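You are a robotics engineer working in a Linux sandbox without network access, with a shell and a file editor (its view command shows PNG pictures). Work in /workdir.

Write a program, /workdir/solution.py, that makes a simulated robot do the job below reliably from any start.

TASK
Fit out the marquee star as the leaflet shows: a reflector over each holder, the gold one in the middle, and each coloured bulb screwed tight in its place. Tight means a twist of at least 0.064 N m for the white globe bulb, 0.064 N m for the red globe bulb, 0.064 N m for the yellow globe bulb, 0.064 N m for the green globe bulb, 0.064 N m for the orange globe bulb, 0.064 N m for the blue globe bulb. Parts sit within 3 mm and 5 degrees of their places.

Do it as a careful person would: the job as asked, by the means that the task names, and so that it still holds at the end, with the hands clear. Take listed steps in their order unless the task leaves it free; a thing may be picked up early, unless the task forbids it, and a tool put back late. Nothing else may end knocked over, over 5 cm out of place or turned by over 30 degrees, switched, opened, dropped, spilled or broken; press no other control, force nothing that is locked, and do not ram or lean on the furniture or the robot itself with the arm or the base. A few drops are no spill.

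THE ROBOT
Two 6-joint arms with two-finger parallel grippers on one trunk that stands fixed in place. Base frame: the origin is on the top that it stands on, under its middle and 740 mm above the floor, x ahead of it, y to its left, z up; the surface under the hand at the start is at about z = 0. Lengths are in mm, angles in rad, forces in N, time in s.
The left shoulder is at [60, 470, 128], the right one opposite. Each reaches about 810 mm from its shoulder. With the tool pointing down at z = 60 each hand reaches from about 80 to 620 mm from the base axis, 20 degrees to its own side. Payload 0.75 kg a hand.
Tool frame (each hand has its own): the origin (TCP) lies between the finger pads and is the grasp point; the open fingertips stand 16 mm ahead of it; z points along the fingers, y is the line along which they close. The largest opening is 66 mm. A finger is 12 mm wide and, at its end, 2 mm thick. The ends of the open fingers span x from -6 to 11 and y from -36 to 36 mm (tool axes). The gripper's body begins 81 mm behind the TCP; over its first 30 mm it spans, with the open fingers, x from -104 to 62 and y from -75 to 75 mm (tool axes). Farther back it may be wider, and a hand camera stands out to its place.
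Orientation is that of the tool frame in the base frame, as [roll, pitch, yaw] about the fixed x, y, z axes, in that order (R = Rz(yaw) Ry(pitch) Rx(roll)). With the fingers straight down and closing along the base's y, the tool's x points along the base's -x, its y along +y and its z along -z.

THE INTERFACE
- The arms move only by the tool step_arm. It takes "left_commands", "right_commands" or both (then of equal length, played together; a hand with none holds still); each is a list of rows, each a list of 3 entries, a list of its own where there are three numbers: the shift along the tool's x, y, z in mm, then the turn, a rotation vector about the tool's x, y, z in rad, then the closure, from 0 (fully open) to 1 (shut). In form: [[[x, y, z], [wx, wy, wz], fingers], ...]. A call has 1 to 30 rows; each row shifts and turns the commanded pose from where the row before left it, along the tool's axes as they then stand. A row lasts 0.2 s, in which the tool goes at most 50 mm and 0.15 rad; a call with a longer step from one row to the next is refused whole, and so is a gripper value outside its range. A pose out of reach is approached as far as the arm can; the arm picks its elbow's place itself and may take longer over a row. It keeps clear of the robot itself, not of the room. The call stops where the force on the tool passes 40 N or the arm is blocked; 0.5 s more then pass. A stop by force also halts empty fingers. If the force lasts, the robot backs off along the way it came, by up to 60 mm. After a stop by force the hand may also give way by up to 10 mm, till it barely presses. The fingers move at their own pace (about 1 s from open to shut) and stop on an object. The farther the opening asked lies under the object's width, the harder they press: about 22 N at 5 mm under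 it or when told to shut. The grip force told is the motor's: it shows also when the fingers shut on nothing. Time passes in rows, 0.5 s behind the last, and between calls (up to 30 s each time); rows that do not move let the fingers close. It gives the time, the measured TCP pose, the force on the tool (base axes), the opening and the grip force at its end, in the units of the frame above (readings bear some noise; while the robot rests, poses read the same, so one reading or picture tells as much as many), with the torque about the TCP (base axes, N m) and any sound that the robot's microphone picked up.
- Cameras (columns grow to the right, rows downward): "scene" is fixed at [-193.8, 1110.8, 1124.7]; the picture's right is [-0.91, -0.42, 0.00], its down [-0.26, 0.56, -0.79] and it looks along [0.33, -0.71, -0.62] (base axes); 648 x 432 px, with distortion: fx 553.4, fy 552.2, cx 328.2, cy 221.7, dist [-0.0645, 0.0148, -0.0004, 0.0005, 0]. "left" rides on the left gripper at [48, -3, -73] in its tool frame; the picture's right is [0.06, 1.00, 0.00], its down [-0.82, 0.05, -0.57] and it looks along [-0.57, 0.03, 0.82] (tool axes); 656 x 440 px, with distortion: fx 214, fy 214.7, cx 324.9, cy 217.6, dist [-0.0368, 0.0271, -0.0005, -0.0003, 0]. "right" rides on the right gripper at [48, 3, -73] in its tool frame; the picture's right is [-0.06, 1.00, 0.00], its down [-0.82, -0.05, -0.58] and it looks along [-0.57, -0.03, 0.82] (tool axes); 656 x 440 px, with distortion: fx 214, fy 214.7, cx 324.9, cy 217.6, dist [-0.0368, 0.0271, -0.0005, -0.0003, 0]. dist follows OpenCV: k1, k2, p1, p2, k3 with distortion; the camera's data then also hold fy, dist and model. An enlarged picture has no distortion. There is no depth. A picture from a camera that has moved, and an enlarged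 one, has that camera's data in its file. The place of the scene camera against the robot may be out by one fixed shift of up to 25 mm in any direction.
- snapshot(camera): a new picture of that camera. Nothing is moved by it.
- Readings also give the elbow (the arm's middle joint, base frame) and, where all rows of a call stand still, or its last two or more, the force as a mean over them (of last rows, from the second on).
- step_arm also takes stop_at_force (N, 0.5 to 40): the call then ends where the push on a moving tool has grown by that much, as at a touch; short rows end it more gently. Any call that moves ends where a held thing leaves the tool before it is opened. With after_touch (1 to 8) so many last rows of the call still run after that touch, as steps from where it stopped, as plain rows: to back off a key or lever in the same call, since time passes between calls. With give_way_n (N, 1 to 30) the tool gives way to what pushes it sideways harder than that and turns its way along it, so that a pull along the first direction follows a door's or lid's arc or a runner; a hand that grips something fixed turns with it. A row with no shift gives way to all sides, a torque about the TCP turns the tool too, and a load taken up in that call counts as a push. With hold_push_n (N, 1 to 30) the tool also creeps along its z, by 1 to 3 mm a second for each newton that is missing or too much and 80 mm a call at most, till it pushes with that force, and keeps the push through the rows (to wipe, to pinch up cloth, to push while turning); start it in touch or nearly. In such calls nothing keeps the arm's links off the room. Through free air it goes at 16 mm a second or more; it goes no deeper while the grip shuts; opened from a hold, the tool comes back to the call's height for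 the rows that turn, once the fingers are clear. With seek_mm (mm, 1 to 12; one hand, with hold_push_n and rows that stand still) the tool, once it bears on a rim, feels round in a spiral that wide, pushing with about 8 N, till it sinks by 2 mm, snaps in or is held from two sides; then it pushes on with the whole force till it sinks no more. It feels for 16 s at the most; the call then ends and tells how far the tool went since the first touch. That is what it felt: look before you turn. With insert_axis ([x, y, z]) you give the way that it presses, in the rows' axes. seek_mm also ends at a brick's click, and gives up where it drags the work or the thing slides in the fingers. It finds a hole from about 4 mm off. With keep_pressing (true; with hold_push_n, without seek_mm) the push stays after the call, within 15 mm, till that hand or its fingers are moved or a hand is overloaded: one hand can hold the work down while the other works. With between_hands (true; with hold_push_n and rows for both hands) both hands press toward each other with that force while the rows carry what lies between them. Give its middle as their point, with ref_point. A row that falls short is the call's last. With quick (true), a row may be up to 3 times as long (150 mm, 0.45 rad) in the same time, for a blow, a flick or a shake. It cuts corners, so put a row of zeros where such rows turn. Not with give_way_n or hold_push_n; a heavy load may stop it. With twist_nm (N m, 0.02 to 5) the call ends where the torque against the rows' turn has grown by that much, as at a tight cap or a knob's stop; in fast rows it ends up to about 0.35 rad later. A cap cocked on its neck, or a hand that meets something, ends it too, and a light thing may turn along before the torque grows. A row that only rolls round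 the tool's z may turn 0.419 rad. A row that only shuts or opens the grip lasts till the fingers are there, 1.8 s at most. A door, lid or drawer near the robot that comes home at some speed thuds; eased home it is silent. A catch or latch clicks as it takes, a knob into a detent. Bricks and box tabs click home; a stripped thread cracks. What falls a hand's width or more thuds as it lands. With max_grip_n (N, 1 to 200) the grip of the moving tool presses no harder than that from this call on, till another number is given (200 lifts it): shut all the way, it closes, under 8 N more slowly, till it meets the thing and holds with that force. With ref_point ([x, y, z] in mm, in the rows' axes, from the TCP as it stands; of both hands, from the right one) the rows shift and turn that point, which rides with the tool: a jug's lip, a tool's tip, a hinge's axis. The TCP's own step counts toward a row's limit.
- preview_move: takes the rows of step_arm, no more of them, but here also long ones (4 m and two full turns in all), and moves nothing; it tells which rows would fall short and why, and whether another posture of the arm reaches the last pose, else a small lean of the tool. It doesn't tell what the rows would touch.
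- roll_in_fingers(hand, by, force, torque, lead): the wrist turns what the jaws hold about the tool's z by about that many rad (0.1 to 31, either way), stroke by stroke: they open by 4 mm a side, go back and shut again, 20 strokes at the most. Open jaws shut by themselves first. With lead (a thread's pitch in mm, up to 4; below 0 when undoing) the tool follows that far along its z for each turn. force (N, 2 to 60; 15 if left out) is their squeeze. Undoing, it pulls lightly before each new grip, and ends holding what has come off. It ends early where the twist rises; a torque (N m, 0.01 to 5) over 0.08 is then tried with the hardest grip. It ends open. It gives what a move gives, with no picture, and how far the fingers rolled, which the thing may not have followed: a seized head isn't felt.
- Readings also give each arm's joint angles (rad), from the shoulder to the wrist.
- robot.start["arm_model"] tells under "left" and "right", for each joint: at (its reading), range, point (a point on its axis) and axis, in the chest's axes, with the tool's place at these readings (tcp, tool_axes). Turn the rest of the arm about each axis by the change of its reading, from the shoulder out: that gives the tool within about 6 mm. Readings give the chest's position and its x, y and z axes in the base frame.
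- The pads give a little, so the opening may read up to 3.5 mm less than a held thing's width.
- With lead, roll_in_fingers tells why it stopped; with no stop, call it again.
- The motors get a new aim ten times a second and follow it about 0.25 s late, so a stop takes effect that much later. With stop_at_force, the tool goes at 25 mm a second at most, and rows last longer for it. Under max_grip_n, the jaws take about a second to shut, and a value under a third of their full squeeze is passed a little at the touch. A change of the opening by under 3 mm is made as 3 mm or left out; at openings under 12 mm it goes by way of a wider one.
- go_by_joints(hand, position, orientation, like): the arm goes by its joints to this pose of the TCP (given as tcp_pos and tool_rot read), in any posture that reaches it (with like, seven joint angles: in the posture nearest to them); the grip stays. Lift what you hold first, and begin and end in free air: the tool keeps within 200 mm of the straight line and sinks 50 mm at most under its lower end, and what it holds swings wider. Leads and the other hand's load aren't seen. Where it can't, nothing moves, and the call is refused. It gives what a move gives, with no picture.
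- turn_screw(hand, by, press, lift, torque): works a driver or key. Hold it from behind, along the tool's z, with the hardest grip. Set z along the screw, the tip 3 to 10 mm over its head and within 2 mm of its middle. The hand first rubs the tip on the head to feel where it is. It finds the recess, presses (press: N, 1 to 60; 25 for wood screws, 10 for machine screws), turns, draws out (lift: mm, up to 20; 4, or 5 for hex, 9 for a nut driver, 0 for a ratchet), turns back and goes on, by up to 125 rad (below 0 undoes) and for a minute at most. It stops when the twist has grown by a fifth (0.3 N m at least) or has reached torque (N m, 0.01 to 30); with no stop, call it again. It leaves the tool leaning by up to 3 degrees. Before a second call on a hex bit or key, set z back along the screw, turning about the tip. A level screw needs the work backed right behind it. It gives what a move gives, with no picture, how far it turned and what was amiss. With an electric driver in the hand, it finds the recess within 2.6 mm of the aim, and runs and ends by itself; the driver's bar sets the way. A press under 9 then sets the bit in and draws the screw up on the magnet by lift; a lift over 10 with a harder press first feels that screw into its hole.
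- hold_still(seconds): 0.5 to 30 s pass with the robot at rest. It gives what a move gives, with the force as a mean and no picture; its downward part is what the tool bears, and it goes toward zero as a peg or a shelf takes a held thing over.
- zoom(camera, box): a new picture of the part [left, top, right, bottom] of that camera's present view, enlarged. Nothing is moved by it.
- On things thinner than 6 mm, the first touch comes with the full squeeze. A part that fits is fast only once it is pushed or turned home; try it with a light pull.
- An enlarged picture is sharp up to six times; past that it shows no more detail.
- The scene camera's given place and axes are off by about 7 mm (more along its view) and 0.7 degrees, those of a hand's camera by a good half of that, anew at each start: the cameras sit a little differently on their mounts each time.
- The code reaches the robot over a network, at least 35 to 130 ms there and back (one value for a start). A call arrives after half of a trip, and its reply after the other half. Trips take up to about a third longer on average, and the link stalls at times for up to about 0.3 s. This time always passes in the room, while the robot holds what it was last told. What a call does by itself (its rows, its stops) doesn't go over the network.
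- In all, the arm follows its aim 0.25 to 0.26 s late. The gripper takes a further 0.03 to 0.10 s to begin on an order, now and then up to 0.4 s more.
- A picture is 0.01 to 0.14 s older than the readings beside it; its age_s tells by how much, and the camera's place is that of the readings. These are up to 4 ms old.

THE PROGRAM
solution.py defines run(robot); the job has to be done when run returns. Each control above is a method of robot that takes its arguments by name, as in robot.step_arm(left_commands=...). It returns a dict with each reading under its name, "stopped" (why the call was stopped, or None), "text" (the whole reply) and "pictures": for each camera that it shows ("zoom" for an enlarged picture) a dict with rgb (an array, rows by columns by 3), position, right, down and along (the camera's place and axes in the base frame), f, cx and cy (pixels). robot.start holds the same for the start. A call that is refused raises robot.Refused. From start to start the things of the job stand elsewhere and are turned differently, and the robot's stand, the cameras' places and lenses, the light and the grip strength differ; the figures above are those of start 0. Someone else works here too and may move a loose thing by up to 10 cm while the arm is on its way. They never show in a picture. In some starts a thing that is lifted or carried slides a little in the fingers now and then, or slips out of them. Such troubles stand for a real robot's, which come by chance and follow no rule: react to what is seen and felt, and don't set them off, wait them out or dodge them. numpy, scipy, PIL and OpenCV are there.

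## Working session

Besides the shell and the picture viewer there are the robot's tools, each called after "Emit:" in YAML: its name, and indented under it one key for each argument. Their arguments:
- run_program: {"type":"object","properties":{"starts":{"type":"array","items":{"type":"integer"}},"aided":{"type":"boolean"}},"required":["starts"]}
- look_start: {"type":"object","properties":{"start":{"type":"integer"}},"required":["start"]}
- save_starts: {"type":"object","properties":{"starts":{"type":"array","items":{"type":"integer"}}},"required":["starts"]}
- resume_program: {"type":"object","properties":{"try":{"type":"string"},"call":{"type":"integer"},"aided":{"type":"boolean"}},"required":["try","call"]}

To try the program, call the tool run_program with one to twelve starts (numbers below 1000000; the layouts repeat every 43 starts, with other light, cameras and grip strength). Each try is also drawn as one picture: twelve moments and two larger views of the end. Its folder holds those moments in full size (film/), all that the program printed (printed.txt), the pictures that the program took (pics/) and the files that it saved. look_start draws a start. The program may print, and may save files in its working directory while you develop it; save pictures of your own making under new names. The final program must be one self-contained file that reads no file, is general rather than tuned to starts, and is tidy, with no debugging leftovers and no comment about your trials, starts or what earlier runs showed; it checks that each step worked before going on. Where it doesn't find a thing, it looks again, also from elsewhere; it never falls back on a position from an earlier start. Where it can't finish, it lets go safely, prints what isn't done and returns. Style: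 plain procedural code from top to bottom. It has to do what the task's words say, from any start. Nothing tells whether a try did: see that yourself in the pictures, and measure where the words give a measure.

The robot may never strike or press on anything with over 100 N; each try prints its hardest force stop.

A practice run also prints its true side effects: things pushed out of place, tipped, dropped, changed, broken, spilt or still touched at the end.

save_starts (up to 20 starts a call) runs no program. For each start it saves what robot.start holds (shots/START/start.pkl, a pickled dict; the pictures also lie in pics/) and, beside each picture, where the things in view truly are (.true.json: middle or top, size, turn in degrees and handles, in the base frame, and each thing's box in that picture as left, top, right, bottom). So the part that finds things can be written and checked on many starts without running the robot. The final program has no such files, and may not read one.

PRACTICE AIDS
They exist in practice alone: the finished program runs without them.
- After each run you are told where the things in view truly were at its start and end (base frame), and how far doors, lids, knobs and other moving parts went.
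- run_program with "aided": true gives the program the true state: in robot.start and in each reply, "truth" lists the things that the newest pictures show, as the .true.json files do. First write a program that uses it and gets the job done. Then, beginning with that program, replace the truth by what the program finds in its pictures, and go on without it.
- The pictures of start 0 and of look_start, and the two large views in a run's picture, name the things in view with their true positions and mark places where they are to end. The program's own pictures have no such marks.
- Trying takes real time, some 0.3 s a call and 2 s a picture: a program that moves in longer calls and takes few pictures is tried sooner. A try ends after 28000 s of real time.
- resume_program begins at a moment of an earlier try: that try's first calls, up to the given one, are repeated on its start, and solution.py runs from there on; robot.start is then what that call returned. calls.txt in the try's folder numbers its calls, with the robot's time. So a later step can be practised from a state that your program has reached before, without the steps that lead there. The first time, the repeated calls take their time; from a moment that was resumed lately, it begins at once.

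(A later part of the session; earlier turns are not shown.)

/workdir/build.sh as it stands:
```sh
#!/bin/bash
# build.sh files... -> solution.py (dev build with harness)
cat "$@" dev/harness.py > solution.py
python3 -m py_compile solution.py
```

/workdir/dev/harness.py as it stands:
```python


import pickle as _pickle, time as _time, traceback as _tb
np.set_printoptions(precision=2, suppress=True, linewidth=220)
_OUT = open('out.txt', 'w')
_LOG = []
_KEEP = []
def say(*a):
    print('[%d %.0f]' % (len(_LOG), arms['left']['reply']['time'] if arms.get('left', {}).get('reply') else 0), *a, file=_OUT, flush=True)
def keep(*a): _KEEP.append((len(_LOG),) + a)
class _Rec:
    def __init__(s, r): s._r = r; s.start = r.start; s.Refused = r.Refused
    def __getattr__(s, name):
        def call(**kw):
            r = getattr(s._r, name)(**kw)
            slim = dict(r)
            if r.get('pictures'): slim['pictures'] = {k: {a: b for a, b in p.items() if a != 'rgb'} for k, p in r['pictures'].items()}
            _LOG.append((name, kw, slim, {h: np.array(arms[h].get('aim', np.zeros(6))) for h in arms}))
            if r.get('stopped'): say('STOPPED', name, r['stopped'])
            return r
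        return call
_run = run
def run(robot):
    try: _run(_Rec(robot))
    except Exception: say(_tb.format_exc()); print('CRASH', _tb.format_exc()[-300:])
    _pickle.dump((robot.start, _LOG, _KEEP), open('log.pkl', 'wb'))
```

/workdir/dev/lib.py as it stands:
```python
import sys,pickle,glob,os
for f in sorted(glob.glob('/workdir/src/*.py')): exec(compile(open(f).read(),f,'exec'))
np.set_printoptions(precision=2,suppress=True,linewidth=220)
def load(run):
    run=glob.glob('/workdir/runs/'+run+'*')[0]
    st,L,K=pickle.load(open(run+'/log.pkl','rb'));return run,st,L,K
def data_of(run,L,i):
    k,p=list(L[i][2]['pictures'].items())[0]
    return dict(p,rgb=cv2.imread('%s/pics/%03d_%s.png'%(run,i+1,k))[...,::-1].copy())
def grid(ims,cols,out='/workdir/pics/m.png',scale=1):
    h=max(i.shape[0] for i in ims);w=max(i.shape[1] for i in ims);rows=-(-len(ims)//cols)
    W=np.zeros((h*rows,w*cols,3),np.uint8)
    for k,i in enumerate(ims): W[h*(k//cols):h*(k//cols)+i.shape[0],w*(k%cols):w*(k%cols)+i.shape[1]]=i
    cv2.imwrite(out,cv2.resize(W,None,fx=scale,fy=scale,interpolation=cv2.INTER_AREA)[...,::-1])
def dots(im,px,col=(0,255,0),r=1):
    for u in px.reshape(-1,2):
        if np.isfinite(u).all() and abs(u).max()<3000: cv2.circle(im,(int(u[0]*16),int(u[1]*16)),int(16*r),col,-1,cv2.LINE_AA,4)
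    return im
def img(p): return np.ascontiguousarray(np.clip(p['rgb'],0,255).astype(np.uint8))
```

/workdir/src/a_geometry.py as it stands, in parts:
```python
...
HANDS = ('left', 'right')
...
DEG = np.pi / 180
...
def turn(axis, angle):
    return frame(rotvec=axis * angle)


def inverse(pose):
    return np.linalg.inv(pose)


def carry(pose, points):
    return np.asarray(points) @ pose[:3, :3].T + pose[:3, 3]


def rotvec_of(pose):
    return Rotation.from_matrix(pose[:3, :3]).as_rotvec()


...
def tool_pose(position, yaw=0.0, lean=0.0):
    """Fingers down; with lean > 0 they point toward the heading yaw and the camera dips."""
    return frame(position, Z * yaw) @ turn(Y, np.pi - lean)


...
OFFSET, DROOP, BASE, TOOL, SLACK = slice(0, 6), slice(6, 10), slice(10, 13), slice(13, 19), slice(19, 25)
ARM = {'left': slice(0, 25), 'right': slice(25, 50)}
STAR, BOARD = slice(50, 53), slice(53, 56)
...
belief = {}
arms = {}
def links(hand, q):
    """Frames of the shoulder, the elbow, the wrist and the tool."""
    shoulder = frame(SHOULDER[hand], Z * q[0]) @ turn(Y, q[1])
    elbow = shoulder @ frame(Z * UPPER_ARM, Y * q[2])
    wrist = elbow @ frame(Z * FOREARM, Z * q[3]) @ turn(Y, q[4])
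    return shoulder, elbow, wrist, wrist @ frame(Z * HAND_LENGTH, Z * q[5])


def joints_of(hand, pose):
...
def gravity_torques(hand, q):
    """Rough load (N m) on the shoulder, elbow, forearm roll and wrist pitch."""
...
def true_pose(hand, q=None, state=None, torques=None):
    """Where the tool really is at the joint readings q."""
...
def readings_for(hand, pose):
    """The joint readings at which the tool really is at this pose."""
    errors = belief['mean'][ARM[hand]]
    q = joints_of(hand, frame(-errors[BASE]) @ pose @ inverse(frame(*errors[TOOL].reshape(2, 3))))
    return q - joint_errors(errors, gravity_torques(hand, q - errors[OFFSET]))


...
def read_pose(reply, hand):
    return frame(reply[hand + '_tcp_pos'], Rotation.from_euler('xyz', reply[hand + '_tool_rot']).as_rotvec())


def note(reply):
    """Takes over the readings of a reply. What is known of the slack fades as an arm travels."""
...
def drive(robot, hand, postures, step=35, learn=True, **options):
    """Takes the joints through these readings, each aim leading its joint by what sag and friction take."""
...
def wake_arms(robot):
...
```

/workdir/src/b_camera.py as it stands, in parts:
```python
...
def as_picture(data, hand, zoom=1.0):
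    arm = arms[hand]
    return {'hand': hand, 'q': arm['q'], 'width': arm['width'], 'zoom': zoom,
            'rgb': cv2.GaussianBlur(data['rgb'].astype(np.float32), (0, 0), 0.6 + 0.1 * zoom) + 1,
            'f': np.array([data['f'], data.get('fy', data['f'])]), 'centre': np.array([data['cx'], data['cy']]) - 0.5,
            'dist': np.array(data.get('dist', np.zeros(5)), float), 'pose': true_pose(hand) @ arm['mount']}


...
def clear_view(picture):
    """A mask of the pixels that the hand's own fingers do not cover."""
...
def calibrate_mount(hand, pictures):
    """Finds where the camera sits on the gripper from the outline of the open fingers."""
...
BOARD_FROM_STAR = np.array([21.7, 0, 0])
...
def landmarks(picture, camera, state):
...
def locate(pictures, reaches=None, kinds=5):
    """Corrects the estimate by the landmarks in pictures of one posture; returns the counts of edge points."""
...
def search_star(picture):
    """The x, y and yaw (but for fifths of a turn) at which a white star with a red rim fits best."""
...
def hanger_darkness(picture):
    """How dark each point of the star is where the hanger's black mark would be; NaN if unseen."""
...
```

```bash
cd /workdir; cat > dev/e1.py <<'E'


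def run(robot):
    wake_arms(robot);h='right'
    g=tool_pose([380,-150,130],60*DEG,10*DEG);drive(robot,h,[readings_for(h,g)])
    def st(tag,rows):
        q0=arms[h]['q'];p0=links(h,q0)[3]
        note(robot.step_arm(right_commands=rows) if rows else robot.hold_still(seconds=.5));d=inverse(p0)@links(h,arms[h]['q'])[3]
        say(tag,'dq',((arms[h]['q']-q0)*1e3).round(1),'dp',d[:3,3].round(1),(rotvec_of(d)*1e3).round(1))
    for i in range(3): st('hold',None)
    for i in range(5): st('zero',[[[0,0,0],[0,0,0],0]])
    st('big',[[[-10,5,10],[0,0,0],0]]*2)
    for i in range(10): st('small',[[[-.5,.25,.5],[0,0,0],0]])
    for i in range(3): st('hold',None)
    for i in range(6): st('small+0',[[[-.5,.25,.5],[0,0,0],0]]+[[[0,0,0],[0,0,0],0]]*2)
    for i in range(6): st('mid',[[[-3,1.5,3],[0,0,0],0]])
    for i in range(6): st('tiny',[[[-.05,.025,.05],[0,0,0],0]])
E
./build.sh src/a_geometry.py src/b_camera.py dev/e1.py
```

```text
(no output)
```

Emit:
run_program:
  starts: [5]

```text
start 5: the program ran to its end; ended at 42 s after 43 calls; force stops 0; side effects: none; picture: runs/011_start5/film.png
truly, at the start (base frame, mm): gold reflector middle [374.0, 273.0, 20.0], turned -90.0 degrees; silver reflector middle [540.0, 308.0, 17.0], turned -84.0 degrees; silver reflector middle [216.0, 268.0, 20.0], turned -1.0 degrees; silver reflector middle [374.0, 168.0, 20.0], turned -90.0 degrees; silver reflector middle [469.0, 168.0, 20.0], turned -90.0 degrees; silver reflector middle [279.0, 273.0, 20.0], turned -90.0 degrees; white globe bulb middle [438.0, -442.0, 20.0], turned 126.0 degrees; red globe bulb middle [360.0, -201.0, 35.0], turned 102.0 degrees; yellow globe bulb middle [512.0, -300.0, 31.0], turned -179.0 degrees; green globe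 bulb middle [469.0, -262.0, 42.0], turned -90.0 degrees; orange globe bulb middle [279.0, -262.0, 42.0], turned -90.0 degrees; blue globe bulb middle [277.0, -464.0, 20.0], turned -111.0 degrees; marquee star middle [376.0, -47.0, 32.0], turned -90.0 degrees; black project board middle [374.0, -47.0, 13.0], turned -90.0 degrees; marquee star leaflet middle [644.0, -47.0, 133.0], turned -90.0 degrees; blue t-shirt middle [353.0, 485.0, 46.0], its own corners (two of the hem, then the upper outer ends) [[310.0, 386.0, 2.0], [328.0, 418.0, 1.0], [392.0, 388.0, 30.0], [378.0, 389.0, 4.0]], the middle of its top edge [374.0, 543.0, 79.0], 12% lying open
truly, at the end (base frame, mm): gold reflector middle [374.0, 273.0, 20.0], turned -90.0 degrees; silver reflector middle [540.0, 308.0, 17.0], turned -84.0 degrees; silver reflector middle [216.0, 268.0, 20.0], turned -1.0 degrees; silver reflector middle [374.0, 168.0, 20.0], turned -90.0 degrees; silver reflector middle [469.0, 168.0, 20.0], turned -90.0 degrees; silver reflector middle [279.0, 273.0, 20.0], turned -90.0 degrees; white globe bulb middle [438.0, -442.0, 20.0], turned 126.0 degrees; red globe bulb middle [360.0, -201.0, 35.0], turned 102.0 degrees; yellow globe bulb middle [512.0, -300.0, 31.0], turned -179.0 degrees; green globe bulb middle [469.0, -262.0, 42.0], turned -90.0 degrees; orange globe bulb middle [279.0, -262.0, 42.0], turned -90.0 degrees; blue globe bulb middle [277.0, -464.0, 20.0], turned -111.0 degrees; black project board middle [374.0, -47.0, 13.0], turned -90.0 degrees; marquee star middle [376.0, -47.0, 32.0], turned -90.0 degrees; marquee star leaflet middle [644.0, -47.0, 133.0], turned -90.0 degrees; blue t-shirt middle [353.0, 485.0, 46.0], its own corners (two of the hem, then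 the upper outer ends) [[310.0, 386.0, 2.0], [328.0, 418.0, 1.0], [392.0, 388.0, 30.0], [378.0, 389.0, 4.0]], the middle of its top edge [374.0, 543.0, 79.0], 12% lying open
```

```bash
cd /workdir; cat runs/011_start5/out.txt | cut -c1-250 | sed 's/  */ /g'
```

```text
[4 6] hold dq [-0.8 1.1 2.2 0.5 -3.2 -3.1] dp [ 0.2 -0.3 1.1] [-0.3 0. -2. ]
[5 7] hold dq [ 0.2 0.8 0. -1. 1. 2.6] dp [ 0.3 -0. 0.4] [0.3 2. 2. ]
[6 8] hold dq [ 0.2 -0. 0.8 -0. -0.7 0.1] dp [0.1 0.1 0.2] [-0. 0. 0.]
[7 9] zero dq [-0.2 -0. 0.7 0. -0.7 -0.2] dp [ 0.1 -0.1 0.2] [ 0. -0. 0.]
[8 9] zero dq [ 0.2 0.9 -0.8 -0.7 1.8 0.5] dp [0.2 0. 0.2] [-0. 2. 0.]
[9 10] zero dq [ 0. 0.4 0.8 0. -1.2 -0.1] dp [ 0.1 -0. 0.4] [-0. 0. -0.]
[10 11] zero dq [-0.5 -0.1 0.8 1.3 -0.4 -2.1] dp [0.2 0. 0.2] [-1.1 0. -1. ]
[11 12] zero dq [-0.2 -0. 0.7 0. -0.7 -0.2] dp [ 0.1 -0.1 0.2] [0. 0. 0.]
[12 13] big dq [ 33.2 81.3 -49.6 -3.9 -19.7 34.3] dp [-16.2 9.6 24. ] [-3.9 13. 1.1]
[13 14] small dq [-0.1 0.1 -0.8 1.2 -3.1 -0.7] dp [-0.9 -0.1 -0.2] [ 0. -4. -0.]
[14 15] small dq [ 2.4 0.8 0.5 -0.3 -1.4 2.5] dp [-0.3 1. 0.6] [-0. 0. -0.]
[15 15] small dq [ 0.1 1.3 -1.4 -0. 0. 0.2] dp [-0.3 -0. 0.2] [0. 0. 0.]
[16 16] small dq [ 0.2 0.8 -0.9 -0. 0.1 0.2] dp [-0.2 0. 0.1] [ 0. -0. 0.]
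[17 17] small dq [ 0.1 3.4 -4.8 0.5 -0.6 -0.1] dp [-1.4 -0.2 0.3] [ 0. -2. -0.]
[18 18] small dq [ 0.1 1.8 -2.1 -0. 0.3 0.2] dp [-0.5 -0.1 0.3] [-0. 0. 0.]
[19 19] small dq [ 2.6 2.9 -1.5 -0.9 0.4 2.9] dp [-0.3 1. 1. ] [-0. 2. 0.]
[20 20] small dq [ 0.2 0.6 -1.2 -0. 0.7 0.2] dp [-0.2 0. -0.1] [ 0. -0. -0.]
[21 20] small dq [ 0. 4.8 -2.4 -0.5 -0.4 0.2] dp [-0.4 -0.2 1.6] [0. 2. 0.]
[22 21] small dq [ 0.3 1.5 -1.9 -0.1 0.5 0.3] dp [-0.4 0. 0.2] [-0. 0. 0.]
[23 22] hold dq [ 0.1 -0.4 0.4 0.6 -2. -0.2] dp [-0.3 0.1 -0.1] [-0. -2. -0.]
[24 24] hold dq [ 0.1 1. -2. -0. 0.9 0.2] dp [-0.4 -0. -0.1] [ 0. -0. -0.]
[25 25] hold dq [ 0.1 0.6 -1.2 -0. 0.7 0.2] dp [-0.2 0. -0.1] [-0. -0. 0.]
[26 26] small+0 dq [ 0. 2.8 -1.4 -0.5 0.6 0.2] dp [-0.1 -0.1 0.9] [0. 2. 0.]
[27 27] small+0 dq [ 2.3 0.4 -0. 0.2 -2.4 2.1] dp [-0.7 1. 0.2] [-0. -2. -0.]
[28 28] small+0 dq [ 0.1 1.3 -1.4 -0. 0.1 0.2] dp [-0.3 -0. 0.2] [-0. 0. -0.]
[29 30] small+0 dq [ 2.3 5.4 -2.4 -1. -0.1 1.6] dp [-0.5 0.7 1.9] [-0.1 3. -1. ]
[30 31] small+0 dq [ 0.1 -0.1 -0.4 0.4 -1.5 1. ] dp [-0.5 0. -0.1] [ 0.1 -2. 1. ]
[31 32] small+0 dq [ 0.4 4. -5.9 -0.1 1.9 0.5] dp [-1.2 -0.1 0.3] [ 0. -0. 0.]
[32 33] mid dq [ 5.5 10.9 -8.9 -0.7 -2.3 5.7] dp [-2.8 1.8 2.8] [-0. 0. -0.]
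[33 34] mid dq [ 2.5 12.4 -9.1 -0.7 -1.4 1.6] dp [-2.2 0.4 3.4] [-0.1 2. -1. ]
[34 35] mid dq [ 4.9 11.3 -8.3 -0.5 -3.1 3.9] dp [-2.6 1.6 3.2] [-0.1 0. -1. ]
[35 36] mid dq [ 6. 11.6 -9. -0.9 -3. 7.2] dp [-2.8 2.1 3.2] [ 0.1 -0. 1. ]
[36 36] mid dq [ 4.7 13.3 -12.7 -1.2 1.2 5.1] dp [-2.9 1.4 3. ] [-0. 2. 0.]
[37 37] mid dq [ 5.5 12.6 -14.5 -0.3 -0.3 5.7] dp [-3.9 1.8 2.2] [ 0. -2. -0.]
[38 38] tiny dq [ 0. 0.1 -0.1 0.2 -1. -0.1] dp [-0.2 0. 0. ] [ 0. -1. -0.]
[39 39] tiny dq [ 0.3 0.8 -1.7 -0.1 0.9 0.3] dp [-0.3 0.1 -0.1] [-0. -0. -0.]
[40 40] tiny dq [ 0.3 0.6 -0.6 -0. 0. 0.3] dp [-0.2 0.1 0.1] [ 0. -0. 0.]
[41 40] tiny dq [ 1. 0.5 -0.6 -2.3 -0.5 2. ] dp [-0.2 0. 0.1] [ 2. -0. 0.]
[42 41] tiny dq [-0. -0.6 0.8 0.5 -2.2 -0.3] dp [-0.2 0. -0.1] [-0. -2. -0.]
[43 42] tiny dq [ 0.3 0.4 -1. -0.1 0.6 0.3] dp [-0.2 0.1 -0.1] [-0. -0. -0.]
```

```bash
cd /workdir; cat > t12.py <<'E'
exec(open('dev/lib.py').read())
np.set_printoptions(precision=2)
for rn in('010_start5','010_start0','010_start6'):
  run,st,L,K=load(rn)
  for h in HANDS:
    q0=u0=None;D=[]
    for i,(n,kw,r,aim) in enumerate(L):
        if n!='step_arm' or h+'_commands' not in kw: continue
        q=joints_of(h,read_pose(r,h));u=aim[h]
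        if q0 is not None: D.append((q-q0,u-q,gravity_torques(h,q)/1e3))
        q0,u0=q,u
    dq,gap,T=[np.array([d[k] for d in D])*1e3 for k in range(3)]
    out=[]
    for j in (1,2,3,4):
        m=np.abs(dq[:,j])>(4 if j<3 else 5);s=np.sign(dq[:,j]);M=np.stack([T[:,j-1],s],1);c=np.linalg.lstsq(M[m],gap[m,j],rcond=None)[0];out+=[c,(gap[:,j]-M@c)[m].std().round(1)]
    print(rn,h,*out)
print(T.min(0),T.max(0))
E
python3 t12.py | sed 's/  */ /g'
cat > t13.py <<'E'
exec(open('dev/lib.py').read())
import time
class Fake:
    def __init__(s,st): s.start=st
    def go_by_joints(s,**k): return s.start
ims=[]
for rn in sys.argv[1:]:
    run,st,L,K=load(rn);wake_arms(Fake(st))
    first=True
    for h in HANDS:
        P=[]
        for k in K:
            if k[2]==h: note(L[k[0]-2][2]);P.append((k[0],as_picture(data_of(run,L,k[0]-1),h)))
        m0=arms[h]['mount'];t=time.time();ok=calibrate_mount(h,[p for _,p in P[:5]]);print(h,ok,arms[h]['mount'][:3,3]-m0[:3,3],rotvec_of(inverse(m0)@arms[h]['mount'])/DEG,time.time()-t)
        for n,(i,p) in enumerate(P):
            note(L[i-2][2]);p['pose']=true_pose(h)@arms[h]['mount'];before=true_pose(h);t=time.time()
            if first:
                s=search_star(p);belief['mean'][STAR]=s;locate([p],(20,10,5),1);d=hanger_darkness(p);print(s,d)
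                k=np.nanargmax(d);belief['mean'][52]+=k*72*DEG;belief['mean'][52]=(belief['mean'][52]+np.pi)%(2*np.pi)-np.pi
                belief['mean'][BOARD]=belief['mean'][STAR]+carry(turn(Z,belief['mean'][52]),BOARD_FROM_STAR)
                belief['cov'][BOARD]=belief['cov'][STAR];belief['cov'][:,BOARD]=belief['cov'][:,STAR];belief['cov'][BOARD,BOARD]+=np.diag([10,10,.03])**2
                first=False
            elif n==0:
                locate([p],(45,25,12,6),1)
            c=locate([p]);d=inverse(before)@true_pose(h)
            print(n,c.ravel(),'jump',d[:3,3],rotvec_of(d)/DEG,'%.2f'%(time.time()-t))
            if n in(0,4,9):
                im=img(p);im[clear_view(p)==0]//=2
                for _,kind,px in landmarks(p,p['pose'],belief['mean']): dots(im,px)
                ims.append(im)
        e=belief['mean'][ARM[h]];print('off',e[OFFSET]/DEG,'droop',e[DROOP]/DEG,'base',e[BASE],'tool',e[13:16],e[16:19]/DEG,belief['mean'][50:]*[1,1,57,1,1,57])
grid(ims[:6],2)
E
python3 t13.py 010_start5 | sed 's/  */ /g'
```

```text
010_start5 left [-2.88 20.13] 3.3 [-1.7 7.94] 5.4 [-16.81 0.48] 2.0 [-6.21 2.38] 3.5
010_start5 right [-2.84 18.16] 3.3 [-2.19 7.37] 3.8 [-18.4 0.84] 2.6 [-6.36 2.87] 3.8
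010_start0 left [-2.96 18.57] 2.7 [-1.68 6.43] 5.8 [-7.75 1.32] 3.1 [0.44 3.07] 4.0
010_start0 right [-2.95 20.79] 3.7 [-1.41 9.95] 6.6 [-12.67 1.1 ] 2.5 [-8.45 4.22] 5.0
010_start6 left [-3.19 19.76] 2.9 [-1.17 7.05] 5.0 [-19.79 1.13] 2.1 [-7.05 3.46] 4.4
010_start6 right [-2.94 18.85] 3.5 [-1.38 8.19] 4.7 [-14.66 0.96] 2.5 [-11.56 3.54] 4.1
[ 2.17 3.91 -0.14 0.04] [8.98 4.21 0.17 0.23][ WARN:0@0.269] global loadsave.cpp:275 findDecoder imread_('/workdir/runs/010_start5/pics/006_left.png'): can't open/read file: check file path/integrity
Traceback (most recent call last):
  File "/workdir/t13.py", line 13, in <module>
    if k[2]==h: note(L[k[0]-2][2]);P.append((k[0],as_picture(data_of(run,L,k[0]-1),h)))
                                                             ~~~~~~~^^^^^^^^^^^^^^
  File "<string>", line 9, in data_of
TypeError: 'NoneType' object is not subscriptable
```

View /workdir/pics/m.png

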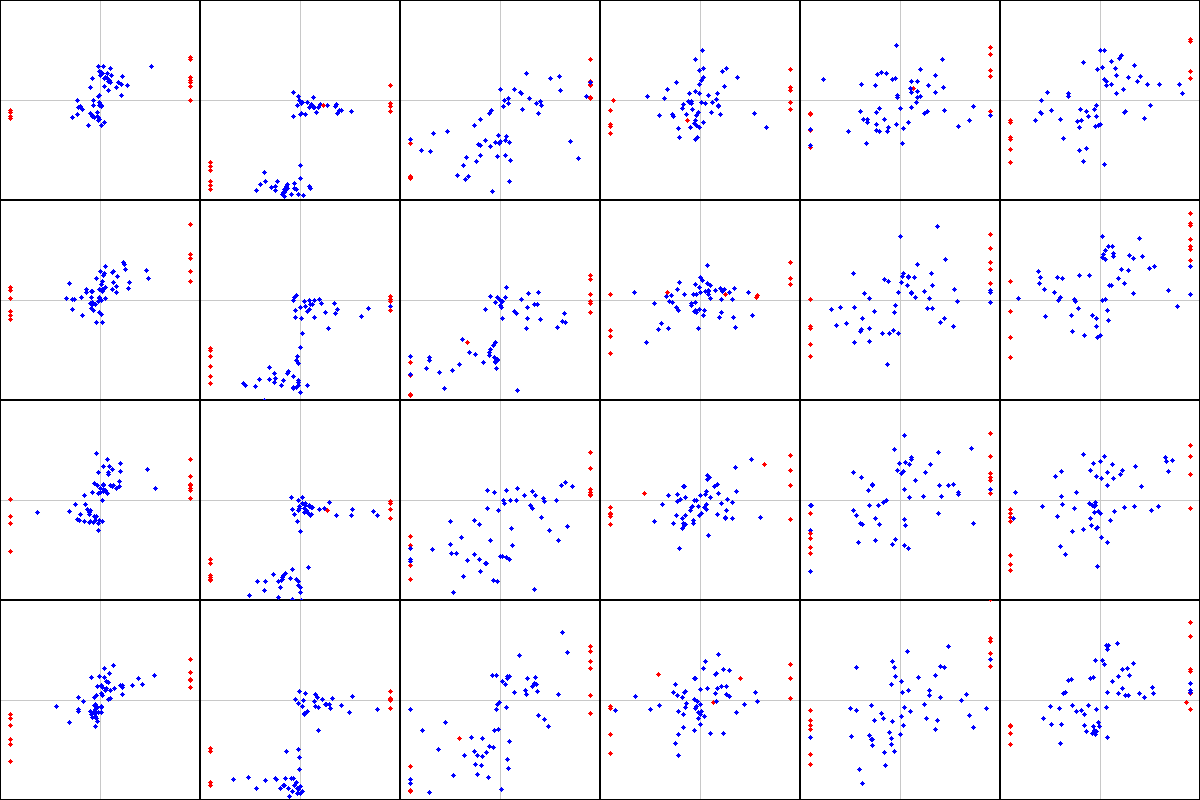

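```bash
cd /workdir; ls runs/010_start5/pics | grep png | tr '\n' ' '; head -8 runs/010_start5/calls.txt | cut -c1-150; python3 -c "
exec(open('dev/lib.py').read())
run,st,L,K=load('010_start5');print([(i+1,l[2].get('taken')) for i,l in enumerate(L) if l[0]=='snapshot'][:8]);print(L[3][2]['text'])"
```

```text
000_left.png 000_right.png 000_scene.png 004_left.png 007_left.png 009_left.png 011_left.png 013_left.png 021_left.png 028_left.png 035_left.png 042_left.png 049_left.png 056_left.png 063_left.png 070_left.png 077_left.png 083_left.png 090_left.png 097_left.png 101_right.png 103_right.png 106_right.png 108_right.png 110_right.png 117_right.png 124_right.png 131_right.png 138_right.png 145_right.png 151_right.png 158_right.png 165_right.png 171_right.png 178_right.png 185_right.png 191_right.png 1 0.8 s go_by_joints
2 1.7 s go_by_joints
3 4.1 s step_arm
4 4.2 s snapshot
5 5.5 s step_arm
6 5.6 s snapshot
7 7.1 s step_arm
8 7.2 s snapshot
[(4, ''), (6, ''), (8, ''), (10, ''), (12, ''), (18, ''), (24, ''), (30, '')]
taken
```

```bash
cd /workdir; python3 - <<'E'
s=open('dev/lib.py').read()
s=s.replace('''    return dict(p,rgb=cv2.imread('%s/pics/%03d_%s.png'%(run,i+1,k))[...,::-1].copy())''','''    F=sorted((f for f in glob.glob(run+'/pics/*.png') if '/000_' not in f),key=lambda f:int(os.path.basename(f).split('_')[0]))
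    f=F[sum(len(l[2].get('pictures') or ()) for l in L[:i])];assert k in f,(f,k)
    return dict(p,rgb=cv2.imread(f)[...,::-1].copy())''')
open('dev/lib.py','w').write(s)
E
python3 t13.py 010_start5 | sed 's/  */ /g'
```

```text
left False [-4.91 7.31 0.61] [-0.02 0.04 -0.01] 0.0993204116821289
[367. -51. 1.19] [-5.22 -5.35 nan -5.29 -4.53]
0 [138 144 47 54 48 90 19 62 36 68] jump [ 4.03 -7.47 -1.71] [ 2.43 0.86 -0.45] 0.35
1 [ 90 120 35 42 76 109 5 49 14 51] jump [-3.77 -1.42 -0.77] [-0.15 -0.26 -0.48] 0.09
2 [47 84 14 32 73 85 0 29 0 17] jump [-1.79 -0.6 0.03] [-0.01 -0.15 0.09] 0.09
3 [64 66 23 26 53 59 0 0 0 0] jump [ 5.66 -0.96 0.87] [-0.06 0.13 -1.25] 0.09
4 [22 22 4 4 58 62 0 0 0 0] jump [ 1.34 -0.14 1.09] [ 0.13 -0.01 -0.1 ] 0.09
5 [118 139 33 54 39 107 29 96 2 102] jump [ -4.28 -14.57 1.79] [0.36 1.03 2.77] 0.10
6 [117 140 32 54 39 106 33 96 7 102] jump [ 0.26 0.25 -0.1 ] [-0. -0.04 0.06] 0.10
7 [71 77 29 34 14 20 0 1 0 0] jump [-7. 5.14 0.99] [ 0.31 -0.31 -1.17] 0.10
8 [73 79 30 36 12 19 0 2 0 0] jump [-0.75 0.83 -0.03] [-0.02 -0.01 -0.14] 0.09
9 [122 126 38 45 37 95 34 66 4 85] jump [ 0.94 -5.38 0.61] [0.36 0.71 0.96] 0.09
10 [123 127 40 45 38 94 34 66 5 85] jump [-0.35 -0.74 0.1 ] [ 0.06 -0.01 0.15] 0.09
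11 [ 85 113 17 31 35 71 8 48 9 43] jump [ 0.77 -0.43 0.34] [-0. 0.08 0.14] 0.09
12 [ 81 111 19 29 34 71 8 47 3 34] jump [ 0.16 -0.76 0.11] [0.06 0.06 0.1 ] 0.09
13 [114 129 37 45 29 79 11 60 6 68] jump [-1.83 0.83 0.38] [ 0.01 -0.02 0.2 ] 0.09
14 [107 125 29 41 19 78 3 61 7 68] jump [-0.03 -0.41 -0.01] [0.06 0.04 0.11] 0.09
15 [73 79 23 29 24 32 0 2 4 7] jump [-5.15 -1.33 1.46] [ 0.44 -0.68 -0.31] 0.09
16 [72 77 21 27 24 30 0 2 0 5] jump [ 0.1 -0.29 0.14] [0.09 0.02 0.02] 0.09
off [-1.21 -0.82 0.32 -2.01 0.87 -1.5 ] droop [0.01 0.14 0.91 0.32] base [ 0.01 0. -0.34] tool [ 2.85 -4.62 -0.54] [ 0.19 -0.59 -0.01] [334.48 -52.95 -1.43 356.1 -54.86 -1.49]
right False [ -8.99 -12.63 2. ] [-0.01 -0.06 0.04] 0.08235692977905273
0 [134 134 51 51 52 89 9 24 1 23] jump [ 7.42 22.23 -4.49] [-5.46 -1.06 -0.9 ] 0.17
1 [102 137 32 50 87 117 36 44 40 61] jump [-6.21 -1.02 -4.93] [-0.4 -0.36 -0.58] 0.09
2 [71 84 26 36 40 50 26 54 39 61] jump [0.62 0.94 2.64] [0.01 0.2 0.32] 0.09
3 [43 47 1 1 26 39 25 41 51 68] jump [0.64 0.64 2.71] [-0.01 0.18 0.07] 0.08
4 [ 31 34 7 9 81 96 25 92 52 102] jump [0.51 2.53 1.25] [-0.56 -0.08 -0.14] 0.09
5 [ 16 113 6 42 60 90 0 0 0 0] jump [ 3.71 -0.3 1.18] [-0.09 0.82 -0.61] 0.09
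6 [ 16 113 8 43 62 92 0 0 0 0] jump [0.96 0.15 0.12] [-0.02 0.01 -0.02] 0.08
7 [84 84 30 32 42 70 0 0 0 0] jump [ 0.5 -0.59 -1.42] [ 0.13 -0.17 -0.02] 0.09
8 [85 85 32 34 43 71 0 0 0 0] jump [-0.22 -0.16 -0.17] [-0.01 -0.09 0.05] 0.09
9 [ 24 118 3 36 5 55 0 6 2 17] jump [-2.93 2.87 -0.85] [-0.63 -0.57 0.35] 0.09
10 [ 34 122 11 39 12 56 0 6 3 17] jump [-2.42 1.2 -0.28] [-0.21 -0.45 -0.14] 0.09
11 [72 79 26 36 0 31 8 11 1 17] jump [-0.84 1.09 0.87] [-0.14 -0.13 0.01] 0.09
12 [69 76 18 30 1 28 9 11 0 17] jump [-0.05 0.25 0.32] [-0.04 0.08 -0.02] 0.09
13 [48 91 9 36 0 19 9 14 14 17] jump [-3.92 2.84 0.68] [-0.57 -0.87 -0.24] 0.10
14 [57 92 11 36 0 19 12 15 17 17] jump [-0.64 0.63 0.34] [-0.02 -0.08 -0.06] 0.10
15 [ 40 111 5 49 52 91 0 0 0 0] jump [3.17 0.99 2.77] [-0.16 0.61 -0.05] 0.09
16 [ 37 110 6 49 52 91 0 0 0 0] jump [-0.03 0.01 -0.23] [ 0.04 -0.06 0.06] 0.09
off [-0.29 -0.37 0.6 5.53 -1. -1.58] droop [-0.04 -0.01 0.6 -0.64] base [-0.14 -1.02 -0.88] tool [2.21 4.34 0.3 ] [ 0.05 -0.31 -0.06] [353.23 -42.33 0.39 374.95 -42.53 0.48]
```

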